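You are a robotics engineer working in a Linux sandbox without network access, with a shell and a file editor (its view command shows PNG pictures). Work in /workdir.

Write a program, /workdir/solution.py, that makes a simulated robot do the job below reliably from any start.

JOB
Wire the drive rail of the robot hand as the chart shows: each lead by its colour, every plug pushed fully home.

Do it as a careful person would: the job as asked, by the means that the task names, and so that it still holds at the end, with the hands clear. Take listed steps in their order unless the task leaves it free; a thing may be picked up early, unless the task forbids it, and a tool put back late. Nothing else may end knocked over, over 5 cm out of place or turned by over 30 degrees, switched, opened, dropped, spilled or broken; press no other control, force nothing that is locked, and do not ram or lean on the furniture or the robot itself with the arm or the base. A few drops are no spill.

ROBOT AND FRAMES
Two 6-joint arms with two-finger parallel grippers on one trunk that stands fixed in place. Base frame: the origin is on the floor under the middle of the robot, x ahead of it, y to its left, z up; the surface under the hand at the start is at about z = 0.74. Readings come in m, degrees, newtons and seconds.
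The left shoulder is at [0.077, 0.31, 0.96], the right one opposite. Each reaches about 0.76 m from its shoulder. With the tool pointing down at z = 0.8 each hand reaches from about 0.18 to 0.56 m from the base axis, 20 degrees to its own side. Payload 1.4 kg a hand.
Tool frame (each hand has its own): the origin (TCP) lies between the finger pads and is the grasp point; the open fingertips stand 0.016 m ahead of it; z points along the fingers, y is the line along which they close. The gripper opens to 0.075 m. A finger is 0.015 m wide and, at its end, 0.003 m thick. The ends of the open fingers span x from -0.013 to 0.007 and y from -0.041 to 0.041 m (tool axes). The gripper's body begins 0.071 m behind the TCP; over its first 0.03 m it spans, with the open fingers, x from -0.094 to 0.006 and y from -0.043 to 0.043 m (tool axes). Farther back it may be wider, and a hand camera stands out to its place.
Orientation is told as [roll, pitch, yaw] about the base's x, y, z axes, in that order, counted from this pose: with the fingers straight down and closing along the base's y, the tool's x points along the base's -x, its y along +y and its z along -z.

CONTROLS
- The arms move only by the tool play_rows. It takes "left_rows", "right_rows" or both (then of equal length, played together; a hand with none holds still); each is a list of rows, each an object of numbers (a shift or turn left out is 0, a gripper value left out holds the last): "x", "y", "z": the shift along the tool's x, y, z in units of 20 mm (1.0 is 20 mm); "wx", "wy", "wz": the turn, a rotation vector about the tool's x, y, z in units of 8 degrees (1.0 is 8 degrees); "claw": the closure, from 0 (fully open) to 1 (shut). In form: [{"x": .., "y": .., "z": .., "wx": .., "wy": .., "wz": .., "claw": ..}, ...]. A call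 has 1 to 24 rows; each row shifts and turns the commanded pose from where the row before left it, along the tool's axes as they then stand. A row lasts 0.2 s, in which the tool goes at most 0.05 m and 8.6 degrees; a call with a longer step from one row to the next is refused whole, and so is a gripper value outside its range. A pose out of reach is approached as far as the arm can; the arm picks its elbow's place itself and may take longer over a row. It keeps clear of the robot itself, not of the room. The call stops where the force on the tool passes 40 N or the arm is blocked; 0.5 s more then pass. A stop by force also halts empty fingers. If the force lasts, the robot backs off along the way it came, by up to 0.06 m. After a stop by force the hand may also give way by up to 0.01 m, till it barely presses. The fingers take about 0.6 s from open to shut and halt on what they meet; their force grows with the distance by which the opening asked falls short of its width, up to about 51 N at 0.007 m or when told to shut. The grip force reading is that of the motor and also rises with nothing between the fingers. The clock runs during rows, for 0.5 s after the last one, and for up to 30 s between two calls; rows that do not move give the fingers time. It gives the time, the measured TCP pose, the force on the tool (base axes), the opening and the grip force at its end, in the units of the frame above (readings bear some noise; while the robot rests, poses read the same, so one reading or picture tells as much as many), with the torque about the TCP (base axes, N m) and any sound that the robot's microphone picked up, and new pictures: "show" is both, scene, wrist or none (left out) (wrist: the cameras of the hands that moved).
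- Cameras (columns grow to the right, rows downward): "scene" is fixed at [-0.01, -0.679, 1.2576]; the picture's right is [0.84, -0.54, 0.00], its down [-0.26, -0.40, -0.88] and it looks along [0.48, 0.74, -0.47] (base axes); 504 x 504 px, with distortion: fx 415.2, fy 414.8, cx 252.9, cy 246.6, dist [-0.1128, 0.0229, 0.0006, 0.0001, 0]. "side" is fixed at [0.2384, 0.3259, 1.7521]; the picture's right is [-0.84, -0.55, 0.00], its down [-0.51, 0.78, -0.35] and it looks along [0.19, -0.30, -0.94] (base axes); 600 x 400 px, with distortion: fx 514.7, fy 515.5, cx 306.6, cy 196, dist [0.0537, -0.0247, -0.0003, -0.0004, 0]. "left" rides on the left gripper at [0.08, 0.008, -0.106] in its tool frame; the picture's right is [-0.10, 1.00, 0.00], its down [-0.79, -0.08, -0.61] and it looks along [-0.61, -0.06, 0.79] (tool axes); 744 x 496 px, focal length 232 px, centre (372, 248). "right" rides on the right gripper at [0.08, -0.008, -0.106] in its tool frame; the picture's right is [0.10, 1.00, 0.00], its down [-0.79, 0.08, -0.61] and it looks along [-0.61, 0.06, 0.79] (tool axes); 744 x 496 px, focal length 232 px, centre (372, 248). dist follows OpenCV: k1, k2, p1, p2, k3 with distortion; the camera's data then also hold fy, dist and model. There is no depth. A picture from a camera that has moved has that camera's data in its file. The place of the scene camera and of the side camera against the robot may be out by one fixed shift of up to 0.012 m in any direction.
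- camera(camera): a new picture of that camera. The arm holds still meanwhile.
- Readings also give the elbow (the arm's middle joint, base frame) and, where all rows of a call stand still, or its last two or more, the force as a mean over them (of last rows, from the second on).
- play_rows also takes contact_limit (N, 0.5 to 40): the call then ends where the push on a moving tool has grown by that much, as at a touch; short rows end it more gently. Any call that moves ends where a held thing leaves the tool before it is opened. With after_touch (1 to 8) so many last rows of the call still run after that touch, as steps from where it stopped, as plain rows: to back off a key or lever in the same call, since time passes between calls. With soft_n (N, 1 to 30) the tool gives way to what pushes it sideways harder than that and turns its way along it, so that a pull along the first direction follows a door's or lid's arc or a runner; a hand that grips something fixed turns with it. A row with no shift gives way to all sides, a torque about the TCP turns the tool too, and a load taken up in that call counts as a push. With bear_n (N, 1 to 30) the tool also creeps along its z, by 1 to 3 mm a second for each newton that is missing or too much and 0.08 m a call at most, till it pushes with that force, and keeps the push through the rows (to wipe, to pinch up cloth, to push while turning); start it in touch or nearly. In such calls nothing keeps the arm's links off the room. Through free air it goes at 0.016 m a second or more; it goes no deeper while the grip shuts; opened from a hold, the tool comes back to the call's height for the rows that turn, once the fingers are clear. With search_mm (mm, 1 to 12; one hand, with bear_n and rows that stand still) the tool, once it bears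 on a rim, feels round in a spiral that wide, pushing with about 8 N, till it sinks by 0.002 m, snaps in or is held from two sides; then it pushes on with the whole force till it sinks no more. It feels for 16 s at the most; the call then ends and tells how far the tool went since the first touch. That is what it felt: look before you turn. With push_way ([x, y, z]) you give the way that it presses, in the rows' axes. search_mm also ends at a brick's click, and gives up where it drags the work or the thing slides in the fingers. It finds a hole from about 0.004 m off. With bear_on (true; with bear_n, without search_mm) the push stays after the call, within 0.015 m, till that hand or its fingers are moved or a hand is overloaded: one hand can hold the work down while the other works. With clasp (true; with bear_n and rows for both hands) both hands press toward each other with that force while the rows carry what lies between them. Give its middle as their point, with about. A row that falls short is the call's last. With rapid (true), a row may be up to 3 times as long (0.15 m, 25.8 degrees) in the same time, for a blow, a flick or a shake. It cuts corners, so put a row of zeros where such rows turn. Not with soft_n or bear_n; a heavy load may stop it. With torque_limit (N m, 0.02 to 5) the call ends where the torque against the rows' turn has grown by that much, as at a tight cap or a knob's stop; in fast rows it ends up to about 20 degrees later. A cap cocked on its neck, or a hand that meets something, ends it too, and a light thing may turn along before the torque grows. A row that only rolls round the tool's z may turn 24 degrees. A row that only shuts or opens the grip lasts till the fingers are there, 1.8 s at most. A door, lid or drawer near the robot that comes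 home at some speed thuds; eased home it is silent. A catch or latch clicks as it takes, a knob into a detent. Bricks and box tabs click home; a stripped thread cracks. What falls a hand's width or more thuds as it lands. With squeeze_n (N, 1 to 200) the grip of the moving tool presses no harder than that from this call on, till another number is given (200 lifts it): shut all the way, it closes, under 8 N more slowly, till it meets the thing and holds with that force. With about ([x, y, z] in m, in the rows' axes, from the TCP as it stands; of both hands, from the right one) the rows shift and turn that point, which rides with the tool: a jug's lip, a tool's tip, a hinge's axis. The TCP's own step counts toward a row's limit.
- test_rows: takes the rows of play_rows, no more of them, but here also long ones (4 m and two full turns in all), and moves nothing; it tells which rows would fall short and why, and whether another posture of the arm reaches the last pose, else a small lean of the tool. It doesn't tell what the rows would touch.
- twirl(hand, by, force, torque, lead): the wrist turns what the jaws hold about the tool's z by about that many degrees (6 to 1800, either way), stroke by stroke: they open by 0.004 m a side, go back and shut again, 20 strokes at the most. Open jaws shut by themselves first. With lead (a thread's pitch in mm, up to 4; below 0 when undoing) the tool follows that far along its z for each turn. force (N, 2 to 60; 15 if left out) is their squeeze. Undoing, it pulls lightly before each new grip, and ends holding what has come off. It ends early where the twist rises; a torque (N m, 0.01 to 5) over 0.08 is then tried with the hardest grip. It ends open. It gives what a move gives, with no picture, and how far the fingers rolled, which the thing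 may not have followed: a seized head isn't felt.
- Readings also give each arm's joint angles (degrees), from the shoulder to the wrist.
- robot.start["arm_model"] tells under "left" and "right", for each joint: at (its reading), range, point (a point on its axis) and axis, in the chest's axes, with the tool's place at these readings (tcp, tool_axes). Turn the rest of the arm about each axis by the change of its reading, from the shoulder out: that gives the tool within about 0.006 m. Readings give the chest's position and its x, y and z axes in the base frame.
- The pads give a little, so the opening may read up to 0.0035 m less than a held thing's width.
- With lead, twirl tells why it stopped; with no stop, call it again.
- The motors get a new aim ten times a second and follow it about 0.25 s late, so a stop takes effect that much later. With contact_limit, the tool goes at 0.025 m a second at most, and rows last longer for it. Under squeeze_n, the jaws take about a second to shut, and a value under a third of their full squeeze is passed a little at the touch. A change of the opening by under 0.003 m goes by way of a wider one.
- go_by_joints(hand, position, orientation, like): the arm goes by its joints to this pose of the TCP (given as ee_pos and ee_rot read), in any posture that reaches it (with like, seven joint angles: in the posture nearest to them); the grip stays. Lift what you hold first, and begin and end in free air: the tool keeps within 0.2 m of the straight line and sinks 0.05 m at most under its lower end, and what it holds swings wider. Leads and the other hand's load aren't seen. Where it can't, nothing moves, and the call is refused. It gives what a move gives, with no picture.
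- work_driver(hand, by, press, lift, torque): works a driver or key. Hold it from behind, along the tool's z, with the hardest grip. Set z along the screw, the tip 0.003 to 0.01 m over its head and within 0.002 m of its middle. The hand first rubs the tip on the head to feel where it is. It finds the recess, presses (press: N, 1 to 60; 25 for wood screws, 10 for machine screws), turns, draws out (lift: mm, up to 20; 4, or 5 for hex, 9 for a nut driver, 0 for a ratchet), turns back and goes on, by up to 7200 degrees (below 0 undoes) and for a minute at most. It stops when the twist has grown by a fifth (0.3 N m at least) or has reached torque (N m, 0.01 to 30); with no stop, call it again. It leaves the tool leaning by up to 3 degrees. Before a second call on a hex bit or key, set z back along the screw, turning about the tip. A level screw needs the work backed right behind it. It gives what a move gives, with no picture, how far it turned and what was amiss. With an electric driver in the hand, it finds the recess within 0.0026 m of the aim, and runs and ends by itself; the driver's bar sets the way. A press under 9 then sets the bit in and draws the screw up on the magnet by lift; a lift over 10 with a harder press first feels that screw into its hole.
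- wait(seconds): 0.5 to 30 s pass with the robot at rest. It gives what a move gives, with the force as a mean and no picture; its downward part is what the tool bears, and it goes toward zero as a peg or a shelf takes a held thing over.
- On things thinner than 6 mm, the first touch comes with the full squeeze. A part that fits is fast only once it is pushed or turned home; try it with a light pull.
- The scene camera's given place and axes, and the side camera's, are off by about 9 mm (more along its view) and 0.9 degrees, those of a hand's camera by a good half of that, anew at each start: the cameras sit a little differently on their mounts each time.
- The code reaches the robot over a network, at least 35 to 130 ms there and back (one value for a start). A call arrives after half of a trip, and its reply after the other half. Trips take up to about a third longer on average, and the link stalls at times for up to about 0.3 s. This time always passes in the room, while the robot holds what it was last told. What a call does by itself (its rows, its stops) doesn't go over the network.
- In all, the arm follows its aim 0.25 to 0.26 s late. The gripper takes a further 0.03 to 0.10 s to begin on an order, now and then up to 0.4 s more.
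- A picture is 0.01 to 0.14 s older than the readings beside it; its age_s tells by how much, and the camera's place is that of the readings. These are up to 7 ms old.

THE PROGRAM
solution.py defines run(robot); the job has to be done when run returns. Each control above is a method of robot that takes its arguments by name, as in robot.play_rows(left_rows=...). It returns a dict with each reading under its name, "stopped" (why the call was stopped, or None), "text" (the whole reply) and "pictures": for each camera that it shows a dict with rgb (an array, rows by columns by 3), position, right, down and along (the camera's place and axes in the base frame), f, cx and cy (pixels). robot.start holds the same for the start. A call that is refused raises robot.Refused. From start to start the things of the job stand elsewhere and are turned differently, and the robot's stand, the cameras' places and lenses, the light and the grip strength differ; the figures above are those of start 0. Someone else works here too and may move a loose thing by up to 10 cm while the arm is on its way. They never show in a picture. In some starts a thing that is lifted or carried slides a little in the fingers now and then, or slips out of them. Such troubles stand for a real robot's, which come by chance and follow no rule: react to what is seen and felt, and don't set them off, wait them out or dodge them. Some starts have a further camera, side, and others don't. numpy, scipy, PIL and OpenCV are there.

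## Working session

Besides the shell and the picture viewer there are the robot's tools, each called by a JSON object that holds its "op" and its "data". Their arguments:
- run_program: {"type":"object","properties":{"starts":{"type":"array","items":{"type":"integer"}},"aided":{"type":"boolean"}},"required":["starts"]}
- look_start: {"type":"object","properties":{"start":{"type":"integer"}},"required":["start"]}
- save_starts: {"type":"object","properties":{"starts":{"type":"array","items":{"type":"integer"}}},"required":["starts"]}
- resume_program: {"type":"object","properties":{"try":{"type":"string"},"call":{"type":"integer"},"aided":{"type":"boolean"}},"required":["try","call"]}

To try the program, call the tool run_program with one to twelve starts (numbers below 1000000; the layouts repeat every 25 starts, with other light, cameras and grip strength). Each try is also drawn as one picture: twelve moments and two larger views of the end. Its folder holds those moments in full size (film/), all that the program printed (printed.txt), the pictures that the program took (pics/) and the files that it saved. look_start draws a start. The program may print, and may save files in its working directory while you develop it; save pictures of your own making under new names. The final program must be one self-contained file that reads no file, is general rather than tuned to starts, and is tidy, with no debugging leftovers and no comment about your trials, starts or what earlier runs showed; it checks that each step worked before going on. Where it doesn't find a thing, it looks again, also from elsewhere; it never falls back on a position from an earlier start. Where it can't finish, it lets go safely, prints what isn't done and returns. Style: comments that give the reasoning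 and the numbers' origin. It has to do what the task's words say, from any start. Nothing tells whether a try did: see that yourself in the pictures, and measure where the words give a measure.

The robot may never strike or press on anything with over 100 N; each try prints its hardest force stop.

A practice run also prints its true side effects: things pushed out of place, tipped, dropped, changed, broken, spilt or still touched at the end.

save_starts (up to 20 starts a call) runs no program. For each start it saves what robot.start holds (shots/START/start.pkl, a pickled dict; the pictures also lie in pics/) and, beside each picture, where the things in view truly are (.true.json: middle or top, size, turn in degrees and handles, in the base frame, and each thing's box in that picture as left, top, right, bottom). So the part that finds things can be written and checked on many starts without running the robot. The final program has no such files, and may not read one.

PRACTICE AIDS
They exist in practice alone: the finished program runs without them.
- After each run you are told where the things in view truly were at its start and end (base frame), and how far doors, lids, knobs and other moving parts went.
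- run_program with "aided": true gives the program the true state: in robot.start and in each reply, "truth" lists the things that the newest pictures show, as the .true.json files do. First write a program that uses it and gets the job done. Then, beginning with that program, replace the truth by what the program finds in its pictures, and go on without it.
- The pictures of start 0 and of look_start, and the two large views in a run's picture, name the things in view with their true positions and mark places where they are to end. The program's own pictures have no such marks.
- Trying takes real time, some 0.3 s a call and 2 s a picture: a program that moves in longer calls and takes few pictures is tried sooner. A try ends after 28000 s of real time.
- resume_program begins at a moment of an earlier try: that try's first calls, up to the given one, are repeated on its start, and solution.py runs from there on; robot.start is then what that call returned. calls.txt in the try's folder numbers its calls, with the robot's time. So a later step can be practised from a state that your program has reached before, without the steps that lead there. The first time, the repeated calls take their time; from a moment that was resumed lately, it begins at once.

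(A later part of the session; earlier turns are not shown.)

```bash
cd /workdir; sed -n 1,420p src/g_job.py | head -c 29500
```

```text
# ---------------------------------------------------------------- the job

# The chart: each lead's colour and its two sockets, in mm along the rail from the supply's.
LEADS = [("red", 0, 216), ("yellow", 78, 254), ("blue", 151, 292),
         ("green", 330, 387), ("green", 427, 481), ("green", 521, 575), ("green", 615, 669)]
SOCKETS = {u: colour for colour, *sockets in LEADS for u in sockets}
PITCH = 35          # at this lean the fingers' sloping fronts clear the modules when a plug is home
HEEL = np.array([6, 0, 16])     # the fingers' lowest corner when they lean ahead
HEEL_ON_PLUG = np.array([-9, 0, -5.5])      # from the body's middle; it leaves 11 mm of pad on the body
HOVER = (0, 0, 45)  # from where the hand takes a last look before it comes down
GLIDE_Z = 4.5       # the heel's way along the table; if leaning fingers touch it, they dig in
TRAVEL_Z = 110      # the empty hand's way, over all cords
CARRY_Z = 66        # a carried plug's way, over seated plugs (48 mm) with room for the arm's sag
# The widest gap of a plug that is home. A gap is measured to 0.7 mm, and round bodies read 0.4 mm too short.
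HOME = {"red": 0.4, "yellow": 0.4, "blue": 0.4, "green": 0.8}
TIME_LIMIT = 2400   # seconds; the job takes about 1000 if all goes well
# Where to aim in turn: toward the hand's own side, up, and how far the picture's hint of the tip's height counts.
# A socket takes a nose from about 1 mm off, hence the steps, and on average draws it 0.4 mm to that side.
SEARCH = [(0.4, 0, 0), (0.4, 0, 1), (0.4, -1.3, 0), (1.7, 0, 0.5), (0.4, 1.3, 0), (0.4, -1.3, 1), (-0.9, 0, 0.5),
          (0.4, -2.6, 0), (0.4, 2.6, 0.5)]


class Stuck(Exception):
    """The work can't go on."""


def tool_on(place, pitch, height):
    """The tool with its heel height mm over a point of the table, heading along the x axis of place."""
    axes = tool_axes(pitch, yaw_of(place))
    return Pose(axes, np.r_[place.t[:2], height] - axes @ HEEL)


def heel_place(plug, turn):
    """Where the heel belongs on this plug; turn is 180 for fingers that face its cord."""
    return plug * Pose(rot((0, 0, turn)), (-BODY / 2, 0, 0)) * Pose(t=HEEL_ON_PLUG)


def grasp_pose(plug, pitch=PITCH, turn=0):
    heel = heel_place(plug, turn)
    return tool_on(heel, pitch, max(heel.t[2], 1.5))


def descent(tool, heights=(24, 14, 0)):
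    """Stages of the way down. The last two begin just over a plug's top, where the hand can still be set right."""
    return [tool.moved((0, 0, height)) for height in heights]


def clearance(colour, held):
    """How far the fingers stay from the modules when the plug, held like this, is home; 7 mm if all is exact."""
    x, _, z = held.inv()(gripper_points(GRIP_READS[colour])).T
    return -x[z + SOCKET_Z < FACE_Z[1]].max()


def lift_off(tool, plug):
    """The tool's way up with a plug. It goes backward too, so that the nose lifts no other cord."""
    back = -plug.R[:, 0] * [1, 1, 0]
    return [tool.moved(12 * back + (0, 0, 8)), tool.moved(20 * back + (0, 0, CARRY_Z - plug.t[2]))]


def route(plug, u, pitch=PITCH):
    """The poses that a hand must reach to take this plug to socket u and press it in."""
    grasp, home = grasp_pose(plug, pitch), grasp_pose(socket_pose(u), pitch)
    return [grasp.moved(HOVER), grasp, *lift_off(grasp, plug), home.moved((-40, 0, 25)), home.moved((10, 0, 0))]


def lane_poses(lane, pitch):
    """The tool's poses along a lane, beginning 15 mm behind the place where the fingers land."""
    return [tool_on(place, pitch, GLIDE_Z) for place in (lane[0] * Pose(t=(-15, 0, 0)), *lane)]


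def tool_at(colour, held, u, tip):
    """The tool's pose that puts the held plug square before socket u, its tip so far from the socket's mouth."""
    return socket_pose(u).moved(np.subtract(tip, (NOSE[colour], 0, 0))) * held.inv()


def tip_at(hand, colour, held, u):
    """Where the readings put the held plug's tip, from the mouth of socket u."""
    return (hand.pose * held)((NOSE[colour], 0, 0)) - socket_pose(u).t


def holds(hand, colour):
    return hand.width > min(GRIP_READS[colour], ON_SIDE_READS) - 1.5


def u_of(plug):
    return -middle_of(plug)[1]


def best_fit(fits):
    """Of several fits the first, unless another matches clearly better."""
    return max(fits, key=lambda fit: fit[1] + 0.15 * (fit is fits[0]))


def fit_gripped(view, colour, plug, tool, turn):
    """Fits a plug that lay at this pose before the jaws shut on it; they centre it and square it up.

    It lies flat, or with its nose down if the boot rests on another cord, or such a cord has shoved it ahead.
    """
    side = tool.R[:, 1] * (-1 if turn else 1)
    up = np.cross(plug.R[:, 0] * [1, 1, 0], side)
    up /= norm(up)
    flat = Pose(np.c_[np.cross(side, up), side, up], tool(tool.inv()(plug.t) * [1, 0, 1]))
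    guesses = [Pose(rot((0, tilt, 0))) for tilt in (0, 6, 12)] + [Pose(t=(ahead, 0, 0)) for ahead in (4, 8, 12)]
    return best_fit([fit_plug([view], colour, flat * guess, (1, 0.05, 0.7, 0.1, 0.3, 0.1), (4, 2.5, 1.5, 1.5))
                     for guess in guesses])


def fit_seated(view, u):
    """Fits the plug in socket u. One that has come loose also leans the way its cord pulls."""
    home = socket_pose(u)
    return best_fit([fit_plug([view], SOCKETS[u], home, [3] + [0.3] * 5)]
                    + [fit_plug([view], SOCKETS[u], home * Pose(rot((0, 0, yaw))) * Pose(t=(-6, 0, 0)),
                                (3, 1.5, 1.5, 0.3, 3, 5)) for yaw in (-12, 0, 12)])


class Wiring:
    def __init__(self, hands):
        self.hands = hands
        self.out = list(hands)      # the hands that aren't parked
        self.seated = set()         # the sockets that hold their plug
        self.proud = set()          # those of them whose plug stood out at the last check
        self.mislaid = False        # whether a plug left the fingers at a socket, and may be stuck in it
        self.loose = {}             # for each colour the plugs on the table at the last survey, from the left
        self.came_from = {}         # for each socket where its plug lay
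        self.tried = Counter()      # how often each way of taking the present plug has been tried
        self.pinched = []           # where its cord has been pinched
        self.last_roll = 1
        self.blind = 0              # how many pictures in a row didn't show the rail where it should be
        self.trim = np.zeros(3)     # by how much the hand trails its aim on the way into a socket

    def wired(self, lead):
        return set(lead[1:]) <= self.seated

    # ------------------------------------------------------------ getting about

    def travel(self, hand, goal, opening=None):
        """Takes the empty hand to goal, over the cords. Gives whether it got there."""
        if hand not in self.out:
            self.out.append(hand)
        hand.rest = np.zeros(6)     # that held for the last posture only
        for _ in range(3):
            if hand.pose.t[2] > CARRY_Z:
                hand.renew_aim()
            path = [p.moved((0, 0, TRAVEL_Z - p.t[2])) for p in (hand.pose, goal) if p.t[2] < TRAVEL_Z - 15]
            if goal.t[2] >= TRAVEL_Z - 15:
                there = hand.move(*path, goal, step=35, opening=opening, settle=4)
            else:
                there = hand.move(*path, step=35, opening=opening) and hand.move(goal, settle=2)
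            if there and norm(hand.pose.t - goal.t) < 15:       # friction and weight leave up to 12 mm
                return True
            say("    travel off", hand.pose.t - goal.t, hand.aim.t - hand.read.t)  #D
            if norm(hand.lag) > 15:
                hand.lose_aim()
        return False

    def park(self, but=None):
        for hand in [hand for hand in self.out if hand is not but]:
            self.travel(hand, hand.base * Pose(tool_axes(20), (320, 430 * hand.outward, 900)))
            self.out.remove(hand)

    def hand_for(self, *goals):
        """The hand on the side of these poses, or the other if only that one reaches them all; else None.

        The hand that isn't needed is parked.
        """
        side = np.mean([self.hands[0].base.inv()(goal.t)[1] for goal in goals])
        side += sum(50 * hand.outward for hand in self.out)
        for hand in self.hands if side > 0 else self.hands[::-1]:
            if all(hand.reaches(goal) for goal in goals):
                self.park(but=hand)
                if hand.clears_robot(goals):
                    return hand
        return None

    def fits(self, tool, opening):
        """Whether the hand there is clear of the modules, the stop button on top of them, and seated plugs."""
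        x, y, z = tool(gripper_points(opening)).T
        hit = (x > -3) & (y < 45) & (y > -740) & (z < np.where(abs(y + 78) < 30, 116, 86))
        half = np.select([x > -BODY - 3, x > -BODY - BOOT - 12], [11, 6])      # body, and boot with its stiff cord
        for u in self.seated:
            hit |= (abs(y + u) < half) & (abs(z - SOCKET_Z) < half)
        return not hit.any()

    # ------------------------------------------------------------ looking

    def look_from(self, u, cameras):
        """A picture from the first of these camera places (x, z, the tool's lean) that a hand reaches.

        Where none is reached, or the rail's print doesn't place the picture, places beside them are tried.
        """
        tries = sorted((abs(aside) / 50 + back / 25 + k / 2, aside, back, *camera) for k, camera in enumerate(cameras)
                       for aside in range(-400, 401, 50) for back in (0, 30, 60))
        for _, aside, back, x, z, pitch in tries:
            axes = tool_axes(pitch)
            goal = Pose(axes, [x - back, -u - aside, z] - axes @ self.hands[0].mount.t)
            hand = self.fits(goal, OPENING) and self.hand_for(goal)
            if hand:
                self.travel(hand, goal, OPENING)
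                view = hand.look()
                self.blind = 0 if view.agree >= PLACED else self.blind + 1
                if self.blind: say("    blind", goal.t, pitch)  #D
                if self.blind >= 12:
                    raise Stuck("the rail doesn't show where it should")
                if hand.reply["time_s"] > TIME_LIMIT:
                    raise Stuck("too many tries have failed")
                if self.blind % 4 == 0:     # every fourth blind picture has to do, placed by the joints
                    return view
        raise Stuck("no hand reaches a place to look from")

    def look_down(self, x, u, height, pitches):
        """A picture from above with the loose plugs in it; x is in the middle of what the fingers don't hide."""
        # That part runs from 9 degrees behind the tool's z to the fingertips, 31 degrees ahead of it.
        view = self.look_from(u, [(x - height * np.tan(np.radians([pitch - 9, pitch + 31])).mean(), height, pitch)
                                  for pitch in pitches])
        taken = [view.project(middle_of(socket_pose(u))) for u in self.seated]
        view.plugs = {colour: [p for p in find_plugs(view, colour)
                               if all(norm(view.project(middle_of(p)) - uv) > 8 for uv in taken)] for colour in HUES}
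        return view

    def overview(self, u, x=-145):
        """From 290 mm up the picture takes in the table from the rail to its edge."""
        return self.look_down(x, u, 290, (12, 20))

    def close_view(self, plug, aside):
        x, y, _ = plug((-BODY - BOOT, 0, 0))
        return self.look_down(min(x, -60), aside - y, 230, (5, 15, 25))

    def survey(self, shift=(0, 0)):
        """Notes all loose plugs, each from the picture that shows it most nearly from above."""
        calibrate(self.hands)
        places = np.array([40, 330, 620]) + shift[1]
        found = []
        for u in places if self.hands[0] in self.out else places[::-1]:
            view = self.overview(u, shift[0] - 145)
            note_map(view, "survey")  #D
            found += [(abs(plug.t[1] - view.pose.t[1]), colour, plug, view)
                      for colour, plugs in view.plugs.items() for plug in plugs]
        self.loose = {colour: [] for colour in HUES}
        for aside, colour, plug, view in sorted(found, key=lambda f: f[0]):
            if (aside < 230 or not 0 < u_of(plug) < 660) and not nearest(self.loose[colour], plug, 14):
                plug.view = view
                self.loose[colour] = sorted(self.loose[colour] + [plug], key=u_of)

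    def find_partner(self, colour, u, v, first=0):
        """The other end of the lead in socket u, which belongs in socket v; None if there is no such plug."""
        claims = [(socket_pose(v), 9)] * (v in self.seated)     # earlier pictures spoke for that one

        def support(plug):
            return sum(lead if nearest([other], plug, 12) else -lead for other, lead in claims)

        places = [(-135, 0), (-160, 70), (-160, -70), (-90, 0), (-210, 0), (-145, 200), (-145, -200)]
        for x, shift in places[first:] + places[:first]:
            view = self.overview((u + v) / 2 + shift, x)
            plugs = view.plugs[colour] + [socket_pose(v)] * (v in self.seated)
            if colour != "green" or not plugs:
                note_map(view, "partner")  #D
                if plugs:
                    return plugs[0]
                continue
            # All bus leads look alike, so the cord is followed. Where cords touch, one picture may not settle
            # it; each then counts by its lead over the next best plug.
            costs = partner_costs(view, socket_pose(u), plugs)
            note_map(view, "partner", costs)  #D
            best, second = np.sort(np.r_[costs, LINKED + 10])[:2]
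            if costs.min() < 2 * LINKED:
                claims.append((plugs[costs.argmin()], second - best if costs.min() < LINKED else 1))
                if support(claims[-1][0]) > 18:
                    break
        if claims and max(support(p) for p, _ in claims) <= 18: say("  unsure", [round(float(support(p))) for p, _ in claims])  #D
        return max((plug for plug, _ in claims), key=support, default=None)

    # ------------------------------------------------------------ gripping and carrying

    def fetch(self, hand, plug, pitch, lane):
        """Runs the open fingers along the cord onto the plug, grips it and draws it back to where they landed.

        They shove other cords ahead of them. Gives the plug's new pose, or None if they didn't get to it.
        """
        behind, landing, halfway = lane_poses(lane, pitch)
        before = tool_on(plug * Pose(t=(-BODY - 12, 0, 0)), pitch, GLIDE_Z)    # the tips are 3 mm short of the body
        if not (hand.move(landing.moved(HOVER), step=12)
                and hand.steer(*descent(landing), halfway, before, *descent(grasp_pose(plug, pitch), (3, 0)))):
            return None
        hand.grip(0)
        held = hand.pose.inv() * plug
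        if hand.width > 8:      # the way back is higher, so that the heel clears a cord that lies across it
            hand.steer(*(p.moved((0, 0, 2.5)) for p in (before, halfway, behind)), behind.moved((0, 0, -2.5)))
        return hand.pose * held

    def pick(self, hand, colour, plug, pitch=PITCH, turn=0, lane=(), anyhow=False):
        """Grips the plug. Gives its pose in the tool's frame, or None with the fingers open again.

        anyhow: the plug is only to be moved, so the grip needn't be fit for a socket.
        """
        opening = WIDTH[colour] + 9
        if not self.travel(hand, grasp_pose(plug, pitch, turn).moved(HOVER), opening):
            return None
        view = hand.look()
        seen, share = fit_plug([view], colour, plug, (2.5, 3, 1, 2, 1, 3))
        note(hand, view, "hover", colour, seen, share=share, moved=seen.t - plug.t)  #D
        if share < 0.35:
            return None
        if lane:
            there = seen = self.fetch(hand, seen, pitch, lane)
        else:
            there = hand.steer(*descent(grasp_pose(seen, pitch, turn)))
        for again in (True, False):
            if not there:
                break
            hand.grip(0)
            view = hand.look()
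            seen, share = fit_gripped(view, colour, seen, hand.pose, turn)
            covered = covered_share(view, colour, seen)
            ahead, _, high = heel_place(seen, turn).inv()(hand.pose(HEEL))
            note(hand, view, "shut", colour, seen, share=share, heel=hand.pose(HEEL)[2], covered=covered, ahead=ahead, high=high)  #D
            on_side = colour == "green" and abs(hand.width - ON_SIDE_READS) < 0.8
            fair = on_side or (abs(hand.width - GRIP_READS[colour]) < 1 and covered < 0.08)
            if fair and anyhow:
                return hand.pose.inv() * seen
            if on_side:
                self.tip_over(hand, seen)
                return None
            # Fingers that slid in may have shoved the plug askew; it is free now, and better taken anew.
            if not fair or share < (0.4 if lane and not self.tried[self.along_cord] else 0.25):
                break
            if -4.5 < ahead < 3 and high < 3:       # else the fingers would meet the module, or hold too little
                return hand.pose.inv() * seen
            hand.grip(opening)
            there = again and hand.steer(*descent(grasp_pose(seen, pitch, turn), (6, 0)))
        self.let_go(hand, opening)
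        return None

    def tip_over(self, hand, plug):
        """Rolls a held bus plug that lay on its side past its tipping angle of 42 degrees and lets it settle."""
        held = hand.pose.inv() * plug
        self.last_roll = -self.last_roll        # if the cord's twist undid the last try, the other way helps it
        for roll in self.last_roll * np.array([65, 55, -65, -55]):
            tool = plug * Pose(rot((roll, 0, 0))) * held.inv()
            tool = tool.moved((0, 0, 3 - tool(gripper_points(22))[:, 2].min()))
            path = [hand.pose.moved((0, 0, 20)), tool.moved((0, 0, 12)), tool]
            away = tool.moved(-25 * tool.R[:, 2])
            if self.fits(tool, 22) and all(hand.reaches(pose) for pose in path + [away]):
                say("  tip", roll, (tool * held).t)  #D
                if hand.move(*path[:2], step=10) and hand.steer(*path[1:]):
                    hand.grip(22)
                    hand.move(away, step=8)
                break
        self.let_go(hand, 22)

    def carry(self, hand, colour, *legs):
        """Follows each leg of poses; False if the plug left the fingers or its cord holds the hand back."""
        for leg in legs:
            there = hand.move(*leg, step=16) and norm(hand.pose.t - leg[-1].t) < 18
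            say("    carry", hand.pose.t - leg[-1].t, f"w {hand.width:.1f}", extra_text(hand))  #D
            mishap(hand, leg is legs[0])  #D
            if not (there and holds(hand, colour)):
                return False
        return True

    def let_go(self, hand, opening):
        """Opens and backs away. The command keeps its sideways lead, so the fingers don't brush what they held."""
        hand.grip(opening)
        here, back = hand.pose.moved(hand.lag * [1, 1, 0]), hand.pose.R[:, 2] * [-1, -1, 0]
        hand.move(here.moved(10 * back + (0, 0, 25)), here.moved(35 * back + (0, 0, 55)), step=15)

    def lay_down(self, hand, colour, tool):
        """Takes the plug, if the hand still has it, over the cords and down to where the tool has this pose."""
        if holds(hand, colour):
            here = hand.pose
            high = max(here.t[2], tool.t[2] + CARRY_Z - AXIS_Z)
            if hand.move(*(p.moved((0, 0, high - p.t[2])) for p in (here, tool)), step=16):
                hand.steer(*descent(tool, (14, 0.5)))
        self.let_go(hand, WIDTH[colour] + 8)

    # ------------------------------------------------------------ at the socket

    def held_now(self, hand, colour, held):
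        """The plug's pose in the tool after a new look, as it may have slid between the fingers.

        From behind, a fit is good to only 5 degrees and 4 mm along the plug, so it counts only if the old
        pose clearly fails to match. Else it is a hint: also gives how much higher the tip seems to be.
        """
        view = hand.look()
        plug = seen = hand.pose * held
        before = fit_plug([view], colour, plug, [0.3] * 6, (1.5,))[1]
        for reaches in ((8, 5, 3, 2, 1.5), (3, 2, 1.5), (3, 2, 1.5)):
            seen, share = fit_plug([view], colour, seen, (2, 0.3, 3, 0.3, 4, 0.3), reaches)
        points = outline(view, colour, plug)[0]
        shift = norm(view.project(seen(points)) - view.project(plug(points))).mean()
        tilt = norm(turn_of(seen.R @ plug.R.T))
        slid = share > max(0.72, before + 0.25) and (shift > 2.5 or tilt > 6)
        note(hand, view, "standoff", colour, plug, before=before, share=share, px=shift, off=plug.inv()(middle_of(seen)) + [13, 0, 0], da=ang(plug.inv() * seen)[1], SLID="slid!" if slid else "", clear=clearance(colour, hand.pose.inv() * seen if slid else held))  #D
        if slid:
            return hand.pose.inv() * seen, 0
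        rise = (plug.inv() * seen)((NOSE[colour], 0, 0))[2]
        return held, np.clip(rise - np.clip(rise, -0.5, 2.5), -6, 6)    # a well-held plug's tip reads in this range

    def press(self, hand, colour, held, u, *steps):
        """Steps: where the plug's tip is to be against socket u, and the push there. Gives how deep it reads."""
        aims = [hand.aim_for(tool_at(colour, held, u, tip), (socket_pose(u)(tip), (force, 0, 0)))
                .moved(self.trim @ hand.base.R) for tip, force in steps]
        hand.play(hand.rows(aims, 4 if max(abs(force) for _, force in steps) <= 10 else 8) + [{}])
        say(f"     F{steps[-1][1]} {tip_at(hand, colour, held, u)}{'S' * ('snap' in hand.reply['text'])}{'P' * ('pop' in hand.reply['text'])} f {hand.force}")  #D
        return tip_at(hand, colour, held, u)[0]

    def push_home(self, hand, colour, held, u):
        """Presses harder step by step, to one step beyond the latch's snap. Gives whether the nose is in."""
        z = tip_at(hand, colour, held, u)[2]    # it reads higher as the arm gives; to follow that would cock the plug
        for force in (16, 21, 26, 30, 34, 38):      # a quarter of it goes into that give; the robot stops at 40 N
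            depth, y, _ = tip_at(hand, colour, held, u)
            last = "snap" in hand.heard or (u in self.seated and force > 26)
            depth = self.press(hand, colour, held, u, ((min(depth + 2, NOSE[colour] + 1), y, z), force))
            inside = depth > 7.5        # caught on the socket's rim it reads up to 6.3 mm, as the arm gives
            if last or not inside:
                break
        self.press(hand, colour, held, u, (tip_at(hand, colour, held, u) - self.trim, 0))
        say("    in" if "snap" in hand.heard else "    again" if u in self.seated else "    NOSNAP" if force > 16 else "    jam")  #D
        return inside
```

```bash
cd /workdir; sed -n 421,830p src/g_job.py | head -c 29900
```

```text
    def pull_out(self, hand, colour, held, u):
        """Draws the held plug straight out of socket u, no harder than needed."""
        self.trim = np.zeros(3)
        for force in (6, 12, 18, 24, 30):
            depth, y, z = tip_at(hand, colour, held, u)
            if self.press(hand, colour, held, u, ((depth - 4, y, z), -force)) < -4:     # it reads ahead of the plug
                break
        hand.move(tool_at(colour, held, u, (-13, 0, 0)), step=8)

    def insert(self, hand, colour, held, u):
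        """Finds socket u with the plug that waits before it, and pushes it home. Gives whether it latched."""
        for y, z, trust in SEARCH:
            if not holds(hand, colour):
                break
            held, rise = self.held_now(hand, colour, held)
            y, z = hand.outward * y, z - trust * rise
            if clearance(colour, held) < 1.5 or not hand.reaches(tool_at(colour, held, u, (NOSE[colour] + 10, 0, 0))):
                break
            # The joints' friction makes the hand trail by a steady amount as long as it keeps going ahead.
            self.trim = np.zeros(3)
            for x in (-9, -5, -2):
                hand.move(tool_at(colour, held, u, self.trim + (x, y, z)), step=4)
                self.trim += 0.75 * ((x, y, z) - tip_at(hand, colour, held, u))
            say("    at", tip_at(hand, colour, held, u))  #D
            hand.heard.discard("snap")
            depth = self.press(hand, colour, held, u, ((2.5, y, z), 0), ((3.5, y, z), 5), ((5, y, z), 10))
            inside = depth > 4.3 and self.push_home(hand, colour, held, u)      # against the front it reads 3
            if "snap" in hand.heard:
                return True
            if inside:      # in, but not latched: the grip is at fault, not the aim
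                self.pull_out(hand, colour, held, u)
                break
            say("    miss")  #D
            if depth < 1.5:     # the nose stands farther out of the fingers than was thought
                held = held * Pose(t=(3 - depth, 0, 0))
            hand.move(tool_at(colour, held, u, (-13, 0, 0)), step=6)
        return False

    def grip_seated(self, u, plug, *onward):
        """Grips the plug at this pose in socket u. Gives the hand and the plug's pose in the tool."""
        grasp, opening = grasp_pose(plug).moved((-1, 0, 0)), WIDTH[SOCKETS[u]] + 12
        hand = self.hand_for(grasp.moved(HOVER), grasp.moved((10, 0, 0)), *onward)
        if hand and self.travel(hand, grasp.moved(HOVER), opening):
            hand.look()
            if hand.steer(*descent(grasp)):
                hand.grip(0)
                view = hand.look()
                note(hand, view, "seated", SOCKETS[u], plug, off=hand.pose.t - grasp.t)  #D
                if abs(hand.width - GRIP_READS[SOCKETS[u]]) < 1:
                    self.trim = np.zeros(3)
                    hand.heard.discard("snap")
                    return hand, hand.pose.inv() * plug
            self.let_go(hand, opening)
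        return None, None

    def unplug(self, u):
        """Takes the plug out of socket u and lays it where it came from."""
        place = grasp_pose(self.came_from[u])
        hand, held = self.grip_seated(u, socket_pose(u), place)
        if hand:
            self.seated.discard(u)
            self.pull_out(hand, SOCKETS[u], held, u)
            hand.heard.discard("pop")
            self.lay_down(hand, SOCKETS[u], place)

    # ------------------------------------------------------------ the ways of taking a plug
    # Each gives whether it could be tried.

    def plug_in(self, around, u, lane=()):
        """Grips the plug from above or along a lane and takes it to socket u. If that fails, it is laid down."""
        colour, plug, opening = around.colour, around.plug, WIDTH[around.colour] + 9
        for pitch in (PITCH, 42):       # at 42 degrees the fingers' fronts are upright, which gains 6 mm
            poses = lane_poses(lane, pitch) if lane else []
            hand = (all(self.fits(pose, opening) for pose in [grasp_pose(plug, pitch)] + poses[1:])
                    and self.hand_for(*route(plug, u, pitch), *poses, *(pose.moved(HOVER) for pose in poses[:2])))
            if hand:
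                break
        else:
            return False
        held = self.pick(hand, colour, plug, pitch, lane=lane)
        if held:
            # The plug comes down close to the front, inside of all cords.
            start = hand.pose
            self.came_from[u] = start * held
            over, before = (tool_at(colour, held, u, (-13, 0, z)) for z in (CARRY_Z - SOCKET_Z, 0))
            if self.carry(hand, colour, lift_off(start, start * held), [over.moved((-12, 0, 0))], [over, before]):
                if self.insert(hand, colour, held, u):
                    self.seated.add(u)
                    self.let_go(hand, WIDTH[colour] + 10)
                    return True
                self.mislaid = not holds(hand, colour)
            self.lay_down(hand, colour, start)
        return True

    def along_cord(self, around, u):
        """For a plug under or between other cords."""
        lane = around.lane()
        return bool(lane) and self.plug_in(around, u, lane)

    def turn_round(self, around, u):
        """Moves a plug that no hand reaches at the lean for the sockets, with more upright fingers."""
        colour, plug = around.colour, around.plug
        yaw = np.clip(np.clip(yaw_of(plug), -20, 20), yaw_of(plug) - 100, yaw_of(plug) + 100)
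        # The cord is stiff, so the plug stays best where it would swing to round a point of the cord.
        swung = Pose(rot((0, 0, yaw)), plug((-70, 0, 0)))((70 - BODY / 2, 0, 0))
        places = [lying(x, swung[1] + y, yaw) for x in range(-200, -49, 10) for y in range(-90, 91, 10)]
        places.sort(key=lambda p: (60 * around.at_grip(p, 6, 0.05) + norm(middle_of(p) - swung) / 50
                                   + abs(u_of(p) - u) / 200))

        def usable(place):      # it must stay so if the cord pulls the plug 25 mm back toward the trunk
            return self.fits(grasp_pose(place), 25) and self.hand_for(*route(place.moved((-25, 0, 0)), u))

        for pitch, turn in ((25, 0), (12, 0), (0, 0), (0, 180)):
            grasp = grasp_pose(plug, pitch, turn)
            way = [grasp.moved(HOVER), grasp, *lift_off(grasp, plug)]
            if not (self.fits(grasp, WIDTH[colour] + 9) and self.hand_for(*way)):
                continue
            for place in places[:150]:
                goal = grasp_pose(place, pitch, turn)
                hand = ((abs(yaw) > 20 or usable(place)) and self.fits(goal, 25)
                        and self.hand_for(*way, goal.moved((0, 0, 60)), goal))
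                if hand:
                    say(f"  turn {pitch} {turn} to {middle_of(place)} {yaw:.0f}")  #D
                    held = self.pick(hand, colour, plug, pitch, turn, anyhow=True)
                    if held:
                        self.carry(hand, colour, lift_off(hand.pose, hand.pose * held))
                        self.lay_down(hand, colour, goal)
                    return True
        return False

    def drags(self, around, place, u):
        """Shifts of a pinch at this place of the cord, the best first. Each further try is longer and aslant."""
        plug, tries, drags = around.plug, self.tried[self.draw_out], []
        # The plug trails after the pinch, so a way straight back leaves it pointing at the rail.
        for aslant in range(-90, 91, 15):
            heading = yaw_of(plug) + aslant
            for length in (35, 50, 65, 80, 100):
                way = rot((0, 0, heading)) @ [-length, 0, 0]
                end = lying(*(middle_of(plug) + way)[:2], heading - aslant / 2)
                swept = around.crowding(Pose(rot((0, 0, heading)), place.t), -length - 8, 0, 8)
                if -215 < middle_of(end)[0] < -55:
                    drags.append((60 * around.at_grip(end, 6, 0.05) + 30 * swept + abs(length - 35 - 25 * tries) / 70
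                                  + abs(heading) / 60 + abs(aslant - (0, 40, -40)[tries % 3]) / 70
                                  + abs(u_of(end) - u) / 300, *way))
        return [way for _, *way in sorted(drags)[:15]]

    def draw_out(self, around, u):
        """Pinches the plug's own cord and draws the plug back from under or between the other leads."""
        opening, pinches = 18, []
        for k in range(4, 30, 2):
            place = around.on_cord(k, around.cord[k - 3])
            crowding = around.crowding(place, -8, 12, opening / 2 + 3, 1)
            repeats = sum(norm(place.t - before) < 15 for before in self.pinched)     # it didn't help there
            # Upright fingers can hold the cord either way round, but then need more room before them.
            for pitch, turn, extra in ((20, 0, 0), (35, 0, 0.3), (0, 0, 1), (0, 180, 1)):
                if pitch or k > 6:
                    pinches.append((60 * crowding + k / 10 + 4 * repeats + extra, place, pitch, turn))
        for _, place, pitch, turn in sorted(pinches, key=lambda p: p[0]):
            pinch = tool_on(place.moved(turn=(0, 0, turn)), pitch, -1.5)     # the tips must be on the table
            if not (self.fits(pinch, opening) and self.hand_for(pinch.moved(HOVER), pinch)):
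                continue
            for way in self.drags(around, place, u):
                goal = pinch.moved(way)
                hand = self.fits(goal, opening) and self.hand_for(pinch.moved(HOVER), pinch, goal)
                if hand and self.travel(hand, pinch.moved(HOVER), opening):
                    self.pinched.append(place.t)
                    hand.look()
                    if hand.steer(*descent(pinch, (24, 12, 0))):
                        hand.grip(0)
                        note(hand, hand.look(), "pinch", around.colour, around.plug, way=np.array(way), heel=hand.pose(HEEL), pitch=tang(pinch))  #D
                        if hand.width > 1 and hand.steer(pinch.moved((0, 0, 6))):
                            hand.tow(goal.moved((0, 0, 6)))
                    self.let_go(hand, opening)
                    return True
        return False

    def seat(self, colour, plug, u):
        """Gets this plug into socket u, or else makes it easier to take."""
        view = self.close_view(plug, (0, 50, -50)[self.tried["lost"] % 3])
        plug = nearest(view.plugs[colour], plug, 14)    # if it has been moved or is hidden, it is sought anew
        if plug is None:
            note_map(view, "gone")  #D
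            self.tried["lost"] += 1
            return
        around = Surroundings(view, colour, plug, self.seated)
        note_map(view, f"{colour} {u} crowd {around.at_grip():.3f} -", around=around)  #D
        # Each try moves a way back by one place in this order, so that all get their turn.
        if around.at_grip() < CROWDED:
            ways = {self.plug_in: 0, self.along_cord: 1.4, self.turn_round: 1.6, self.draw_out: 3.2}
        else:
            ways = {self.along_cord: 0, self.draw_out: 1.4, self.plug_in: 3.2, self.turn_round: 3.6}
        for way in sorted(ways, key=lambda way: ways[way] + self.tried[way]):
            say("  try", way.__name__)  #D
            if way(around, u):
                say("  way", way.__name__)  #D
                self.tried[way] += 1
                return
        say("  noway")  #D
        self.tried["lost"] += 4

    # ------------------------------------------------------------ the leads

    def plugs_for(self, lead):
        """The loose plugs meant for a lead that isn't begun. Bus leads are taken from the row's ends."""
        plugs = self.loose[lead[0]]
        pairs = [other for other in LEADS if other[0] == "green" and not self.wired(other)]
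        if lead[0] != "green":
            return sorted(plugs, key=lambda plug: -plug.sureness)[:2]
        return plugs[:2] if lead is pairs[0] else plugs[:-3:-1] if lead is pairs[-1] else []

    def bus_order(self):
        """Above 0 if the bus leads are best wired from the left, below 0 if from the right.

        Two that cross may be hooked together at their bends, 150 mm behind the plugs. The one nearer to the
        rail goes first: its bend slides along the other's cord, whereas the farther one would tow it along.
        """
        plugs = self.loose["green"]
        return sum(np.sign(a.t[0] - b.t[0]) for a, b in zip(plugs[1::2], plugs[2::2])
                   if len(plugs) % 2 == 0 and a((-150, 0, 0))[1] < b((-150, 0, 0))[1] + 10)

    def next_lead(self, todo):
        """The lead whose plugs lie free and whose cord, once wired, will hang over the fewest loose plugs.

        Nor should it leave a bus lead to be wired between two finished ones, or tow one.
        """
        def cost(lead):
            colour, left, right = lead
            if {left, right} & self.seated:
                return -1
            own, inset = self.plugs_for(lead), 0.2 * (right - left)
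            sweep = np.float32([(0, left - 15), (0, right + 15), (-110, right + 20 - inset), (-170, right - 2 * inset),
                                (-170, left + 2 * inset), (-110, left - 20 + inset)])
            inside = [cv2.pointPolygonTest(sweep, (middle_of(p)[0], u_of(p)), True)
                      for plugs in self.loose.values() for p in plugs if p not in own]
            crowded = sum(Surroundings(p.view, colour, p, self.seated).at_grip() > CROWDED for p in own)
            taken = self.seated | {left}
            between = any(other[0] == "green" and min(taken) < other[1] < max(taken) and other[1] not in taken
                          for other in LEADS)
            tows = colour == "green" and self.bus_order() * (1 if own == self.loose[colour][:2] else -1) < 0
            return (np.clip(0.5 + np.array(inside) / 30, 0, 1).sum() + 0.8 * (crowded + between) + 2 * tows
                    + 5 * (2 - len(own)))

        say("  plan", self.bus_order(), *[f"{lead[1]}:{cost(lead):.1f}" for lead in todo])  #D
        return min(todo, key=cost)

    def first_move(self, lead):
        """The plug to begin with and its socket. Left goes to left, so that the cord isn't twisted."""
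        colour, left, right = lead
        plugs = self.plugs_for(lead)
        if not plugs:
            return None, left
        if colour == "green":
            view = plugs[0].view
            others = [p for p in view.plugs[colour] if p is not plugs[0]]
            if others and (costs := partner_costs(view, plugs[0], others)).min() < LINKED:
                plugs = [plugs[0], others[costs.argmin()]]
            if others: say("  pair", np.sort(costs)[:3])  #D
        if len(plugs) == 1:     # the other end is hidden; the way that the cord bends tells which end this is
            beyond_bend = follow_cord(plugs[0].view, colour, plugs[0], 240)[-1]
            return plugs[0], left if plugs[0].inv()(beyond_bend)[1] < 0 else right
        rightward = -sum(plug.R[:, 1] for plug in plugs) - [0, 0.5, 0]      # as the lead lies, which may be crosswise
        a, b = (end(plugs, key=lambda plug: plug.t @ rightward) for end in (min, max))

        def cost(plug, u, other, side):
            # The shorter way drags the other plug less, but it shouldn't lead across that plug. The stiff cord
            # then swings the other plug outward, which shouldn't end under a finished lead.
            apart = side * (u_of(other) - u)
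            swung = u + side * np.clip(apart + 15, 70, 120 if colour == "green" else 230)
            under = any(self.wired(done) and done[1] - 30 < swung < done[2] + 30 for done in LEADS)
            awkward = not any(all(hand.reaches(pose) for pose in route(plug, u)) for hand in self.hands)
            return abs(u_of(plug) - u) + 500 * (apart < 25) + 150 * under + 100 * awkward

        moves = sorted([(a, left, b, 1), (b, right, a, -1)], key=lambda move: cost(*move))
        return moves[sum(self.tried.values()) // 5 % 2][:2]     # after five tries the other end has its turn

    def wire(self, lead):
        """Seats both ends of a lead, or gives up after twelve tries in a row without a plug seated."""
        colour, left, right = lead
        self.tried.clear()
        swaps, plug = 0, None
        for _ in range(40):
            tries = sum(self.tried.values())
            if self.wired(lead) or tries >= 12:
                break
            if {left, right} & self.seated:
                done, u = (left, right) if left in self.seated else (right, left)
                plug = plug or self.find_partner(colour, done, u, self.tried["lost"] % 3)
            else:
                if tries:
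                    self.survey(((0, 0), (40, 80), (-40, -80))[self.tried["lost"] % 3])
                plug, u = self.first_move(lead)
            if plug:
                self.seat(colour, plug, u)
            else:
                self.tried["lost"] += 4
            if u in self.seated:
                self.tried.clear()
                self.pinched.clear()
            plug = None
            if colour == "green" and self.wired(lead) and swaps < 3:
                # With both ends raised the cord shows better: it has to lead from the one socket to the other.
                other = self.find_partner(colour, done, u)
                if other and not nearest([other], socket_pose(u), 1):
                    say("  PAIR WRONG")  #D
                    self.unplug(u)
                    swaps, plug = swaps + 1, other
            if self.mislaid or any("pop" in hand.heard for hand in self.hands):     # a caught cord draws its plug
                say("  POP")  #D
                self.check_seats()
                plug = None

    def seated_plugs(self):
        """The poses of the plugs in the sockets, seen from above, where their back ends show against the table."""
        def look(u):
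            view = self.look_from(u, [(x, 220, pitch) for x in (-80, -110) for pitch in (15, 22)])
            view.plugs = {}; note_map(view, "end")  #D
            return view

        views, plugs = [look(u) for u in (40, 200, 380, 590)], {}
        for u in SOCKETS:
            plug, share = max((fit_seated(view, u) for view in views if abs(view.pose.t[1] + u) < 160),
                              key=lambda fit: fit[1], default=(None, 0))
            if u in self.seated and share > 0.45 and plug.t[0] > -HOME[SOCKETS[u]]:
                plugs[u] = plug
            elif u in self.seated or share > 0.45:
                # In doubt, two looks 100 mm apart have to agree; they don't on a plug that lies on the table.
                (a, share_a), (b, share_b) = (fit_seated(look(u + aside), u) for aside in (-50, 50))
                say(f"  doubt {u} {share:.2f}", plug and plug.t, a.t, f"{share_a:.2f}", b.t, f"{share_b:.2f}")  #D
                if min(share_a, share_b) > 0.2 and norm(a.t - b.t) < 5:
                    plugs[u] = Pose(a.R, np.average([a.t, b.t], 0, [share_a, share_b]))
            if u in plugs: plugs[u].share = share  #D
        say("  seats", *[f"{u}: {-plug.t[0]:.1f}/{plug.share:.2f}" for u, plug in sorted(plugs.items())])  #D
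        return plugs

    def check_seats(self):
        """Notes which sockets do hold a plug, and pushes home once more what stands out, in two rounds at most."""
        for again in (True, True, False):
            self.mislaid = False
            for hand in self.hands:
                hand.heard.clear()
            plugs = self.seated_plugs()
            self.seated, self.proud = set(plugs), {u for u, plug in plugs.items() if plug.t[0] < -HOME[SOCKETS[u]]}
            if not (again and self.proud):
                break
            for u in self.proud:
                hand, held = self.grip_seated(u, plugs[u])
                if hand:
                    self.push_home(hand, SOCKETS[u], held, u)
                    self.let_go(hand, WIDTH[SOCKETS[u]] + 10)

    def wire_all(self):
        """Wires all leads, coming back twice to what failed."""
        for _ in range(3):
            failed = []
            for _ in range(2 * len(LEADS)):
                todo = [lead for lead in LEADS if not self.wired(lead) and lead not in failed]
                if any(lead[0] == "green" and self.seated.intersection(lead[1:]) for lead in failed):
                    todo = [lead for lead in todo if lead[0] != "green"]    # they might take its free end
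                if not todo:
                    break
                self.survey()
                lead = self.next_lead(todo)
                say("==", lead)  #D
                self.wire(lead)
                if not self.wired(lead):
                    failed.append(lead)
            self.check_seats()
            if self.seated == set(SOCKETS) and not self.proud:
                break

    def finish(self):
        """Lets go of whatever a hand still has, parks both hands and tells what isn't done."""
        for hand in self.out:
            if hand.width < WIDTH["green"] + 2:
                x, y, _ = hand.pose.t
                if x < -BODY - 20:      # not at a socket
                    self.lay_down(hand, "red", grasp_pose(lying(-100, y, 0)))
                else:
                    self.let_go(hand, WIDTH["green"] + 10)
        self.park()
        names = {middle + offset: f"{name} {label}" for name, middle, *_, sockets in MODULES
                 for label, offset, _ in sockets}
        for u, colour in SOCKETS.items():
            if u not in self.seated:
                print(f"Not done: the {colour} plug isn't in {names[u]}.")
            elif u in self.proud:
                print(f"Not done: the {colour} plug isn't fully home in {names[u]}.")


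def run(robot):
    hands = find_bearings(robot)
    if hands is None:
        print("Not done: the rail wasn't found, so no lead is wired.")
        return
    wiring = Wiring(hands)
    try:
        wiring.wire_all()
    except (Stuck, robot.Refused) as trouble:
        print(f"Stopped early: {trouble}")
    except Exception:  #D
        import traceback; say(traceback.format_exc()); print("CRASH", traceback.format_exc()[-250:])  #D
    wiring.finish()
    dump(wiring)  #D
```

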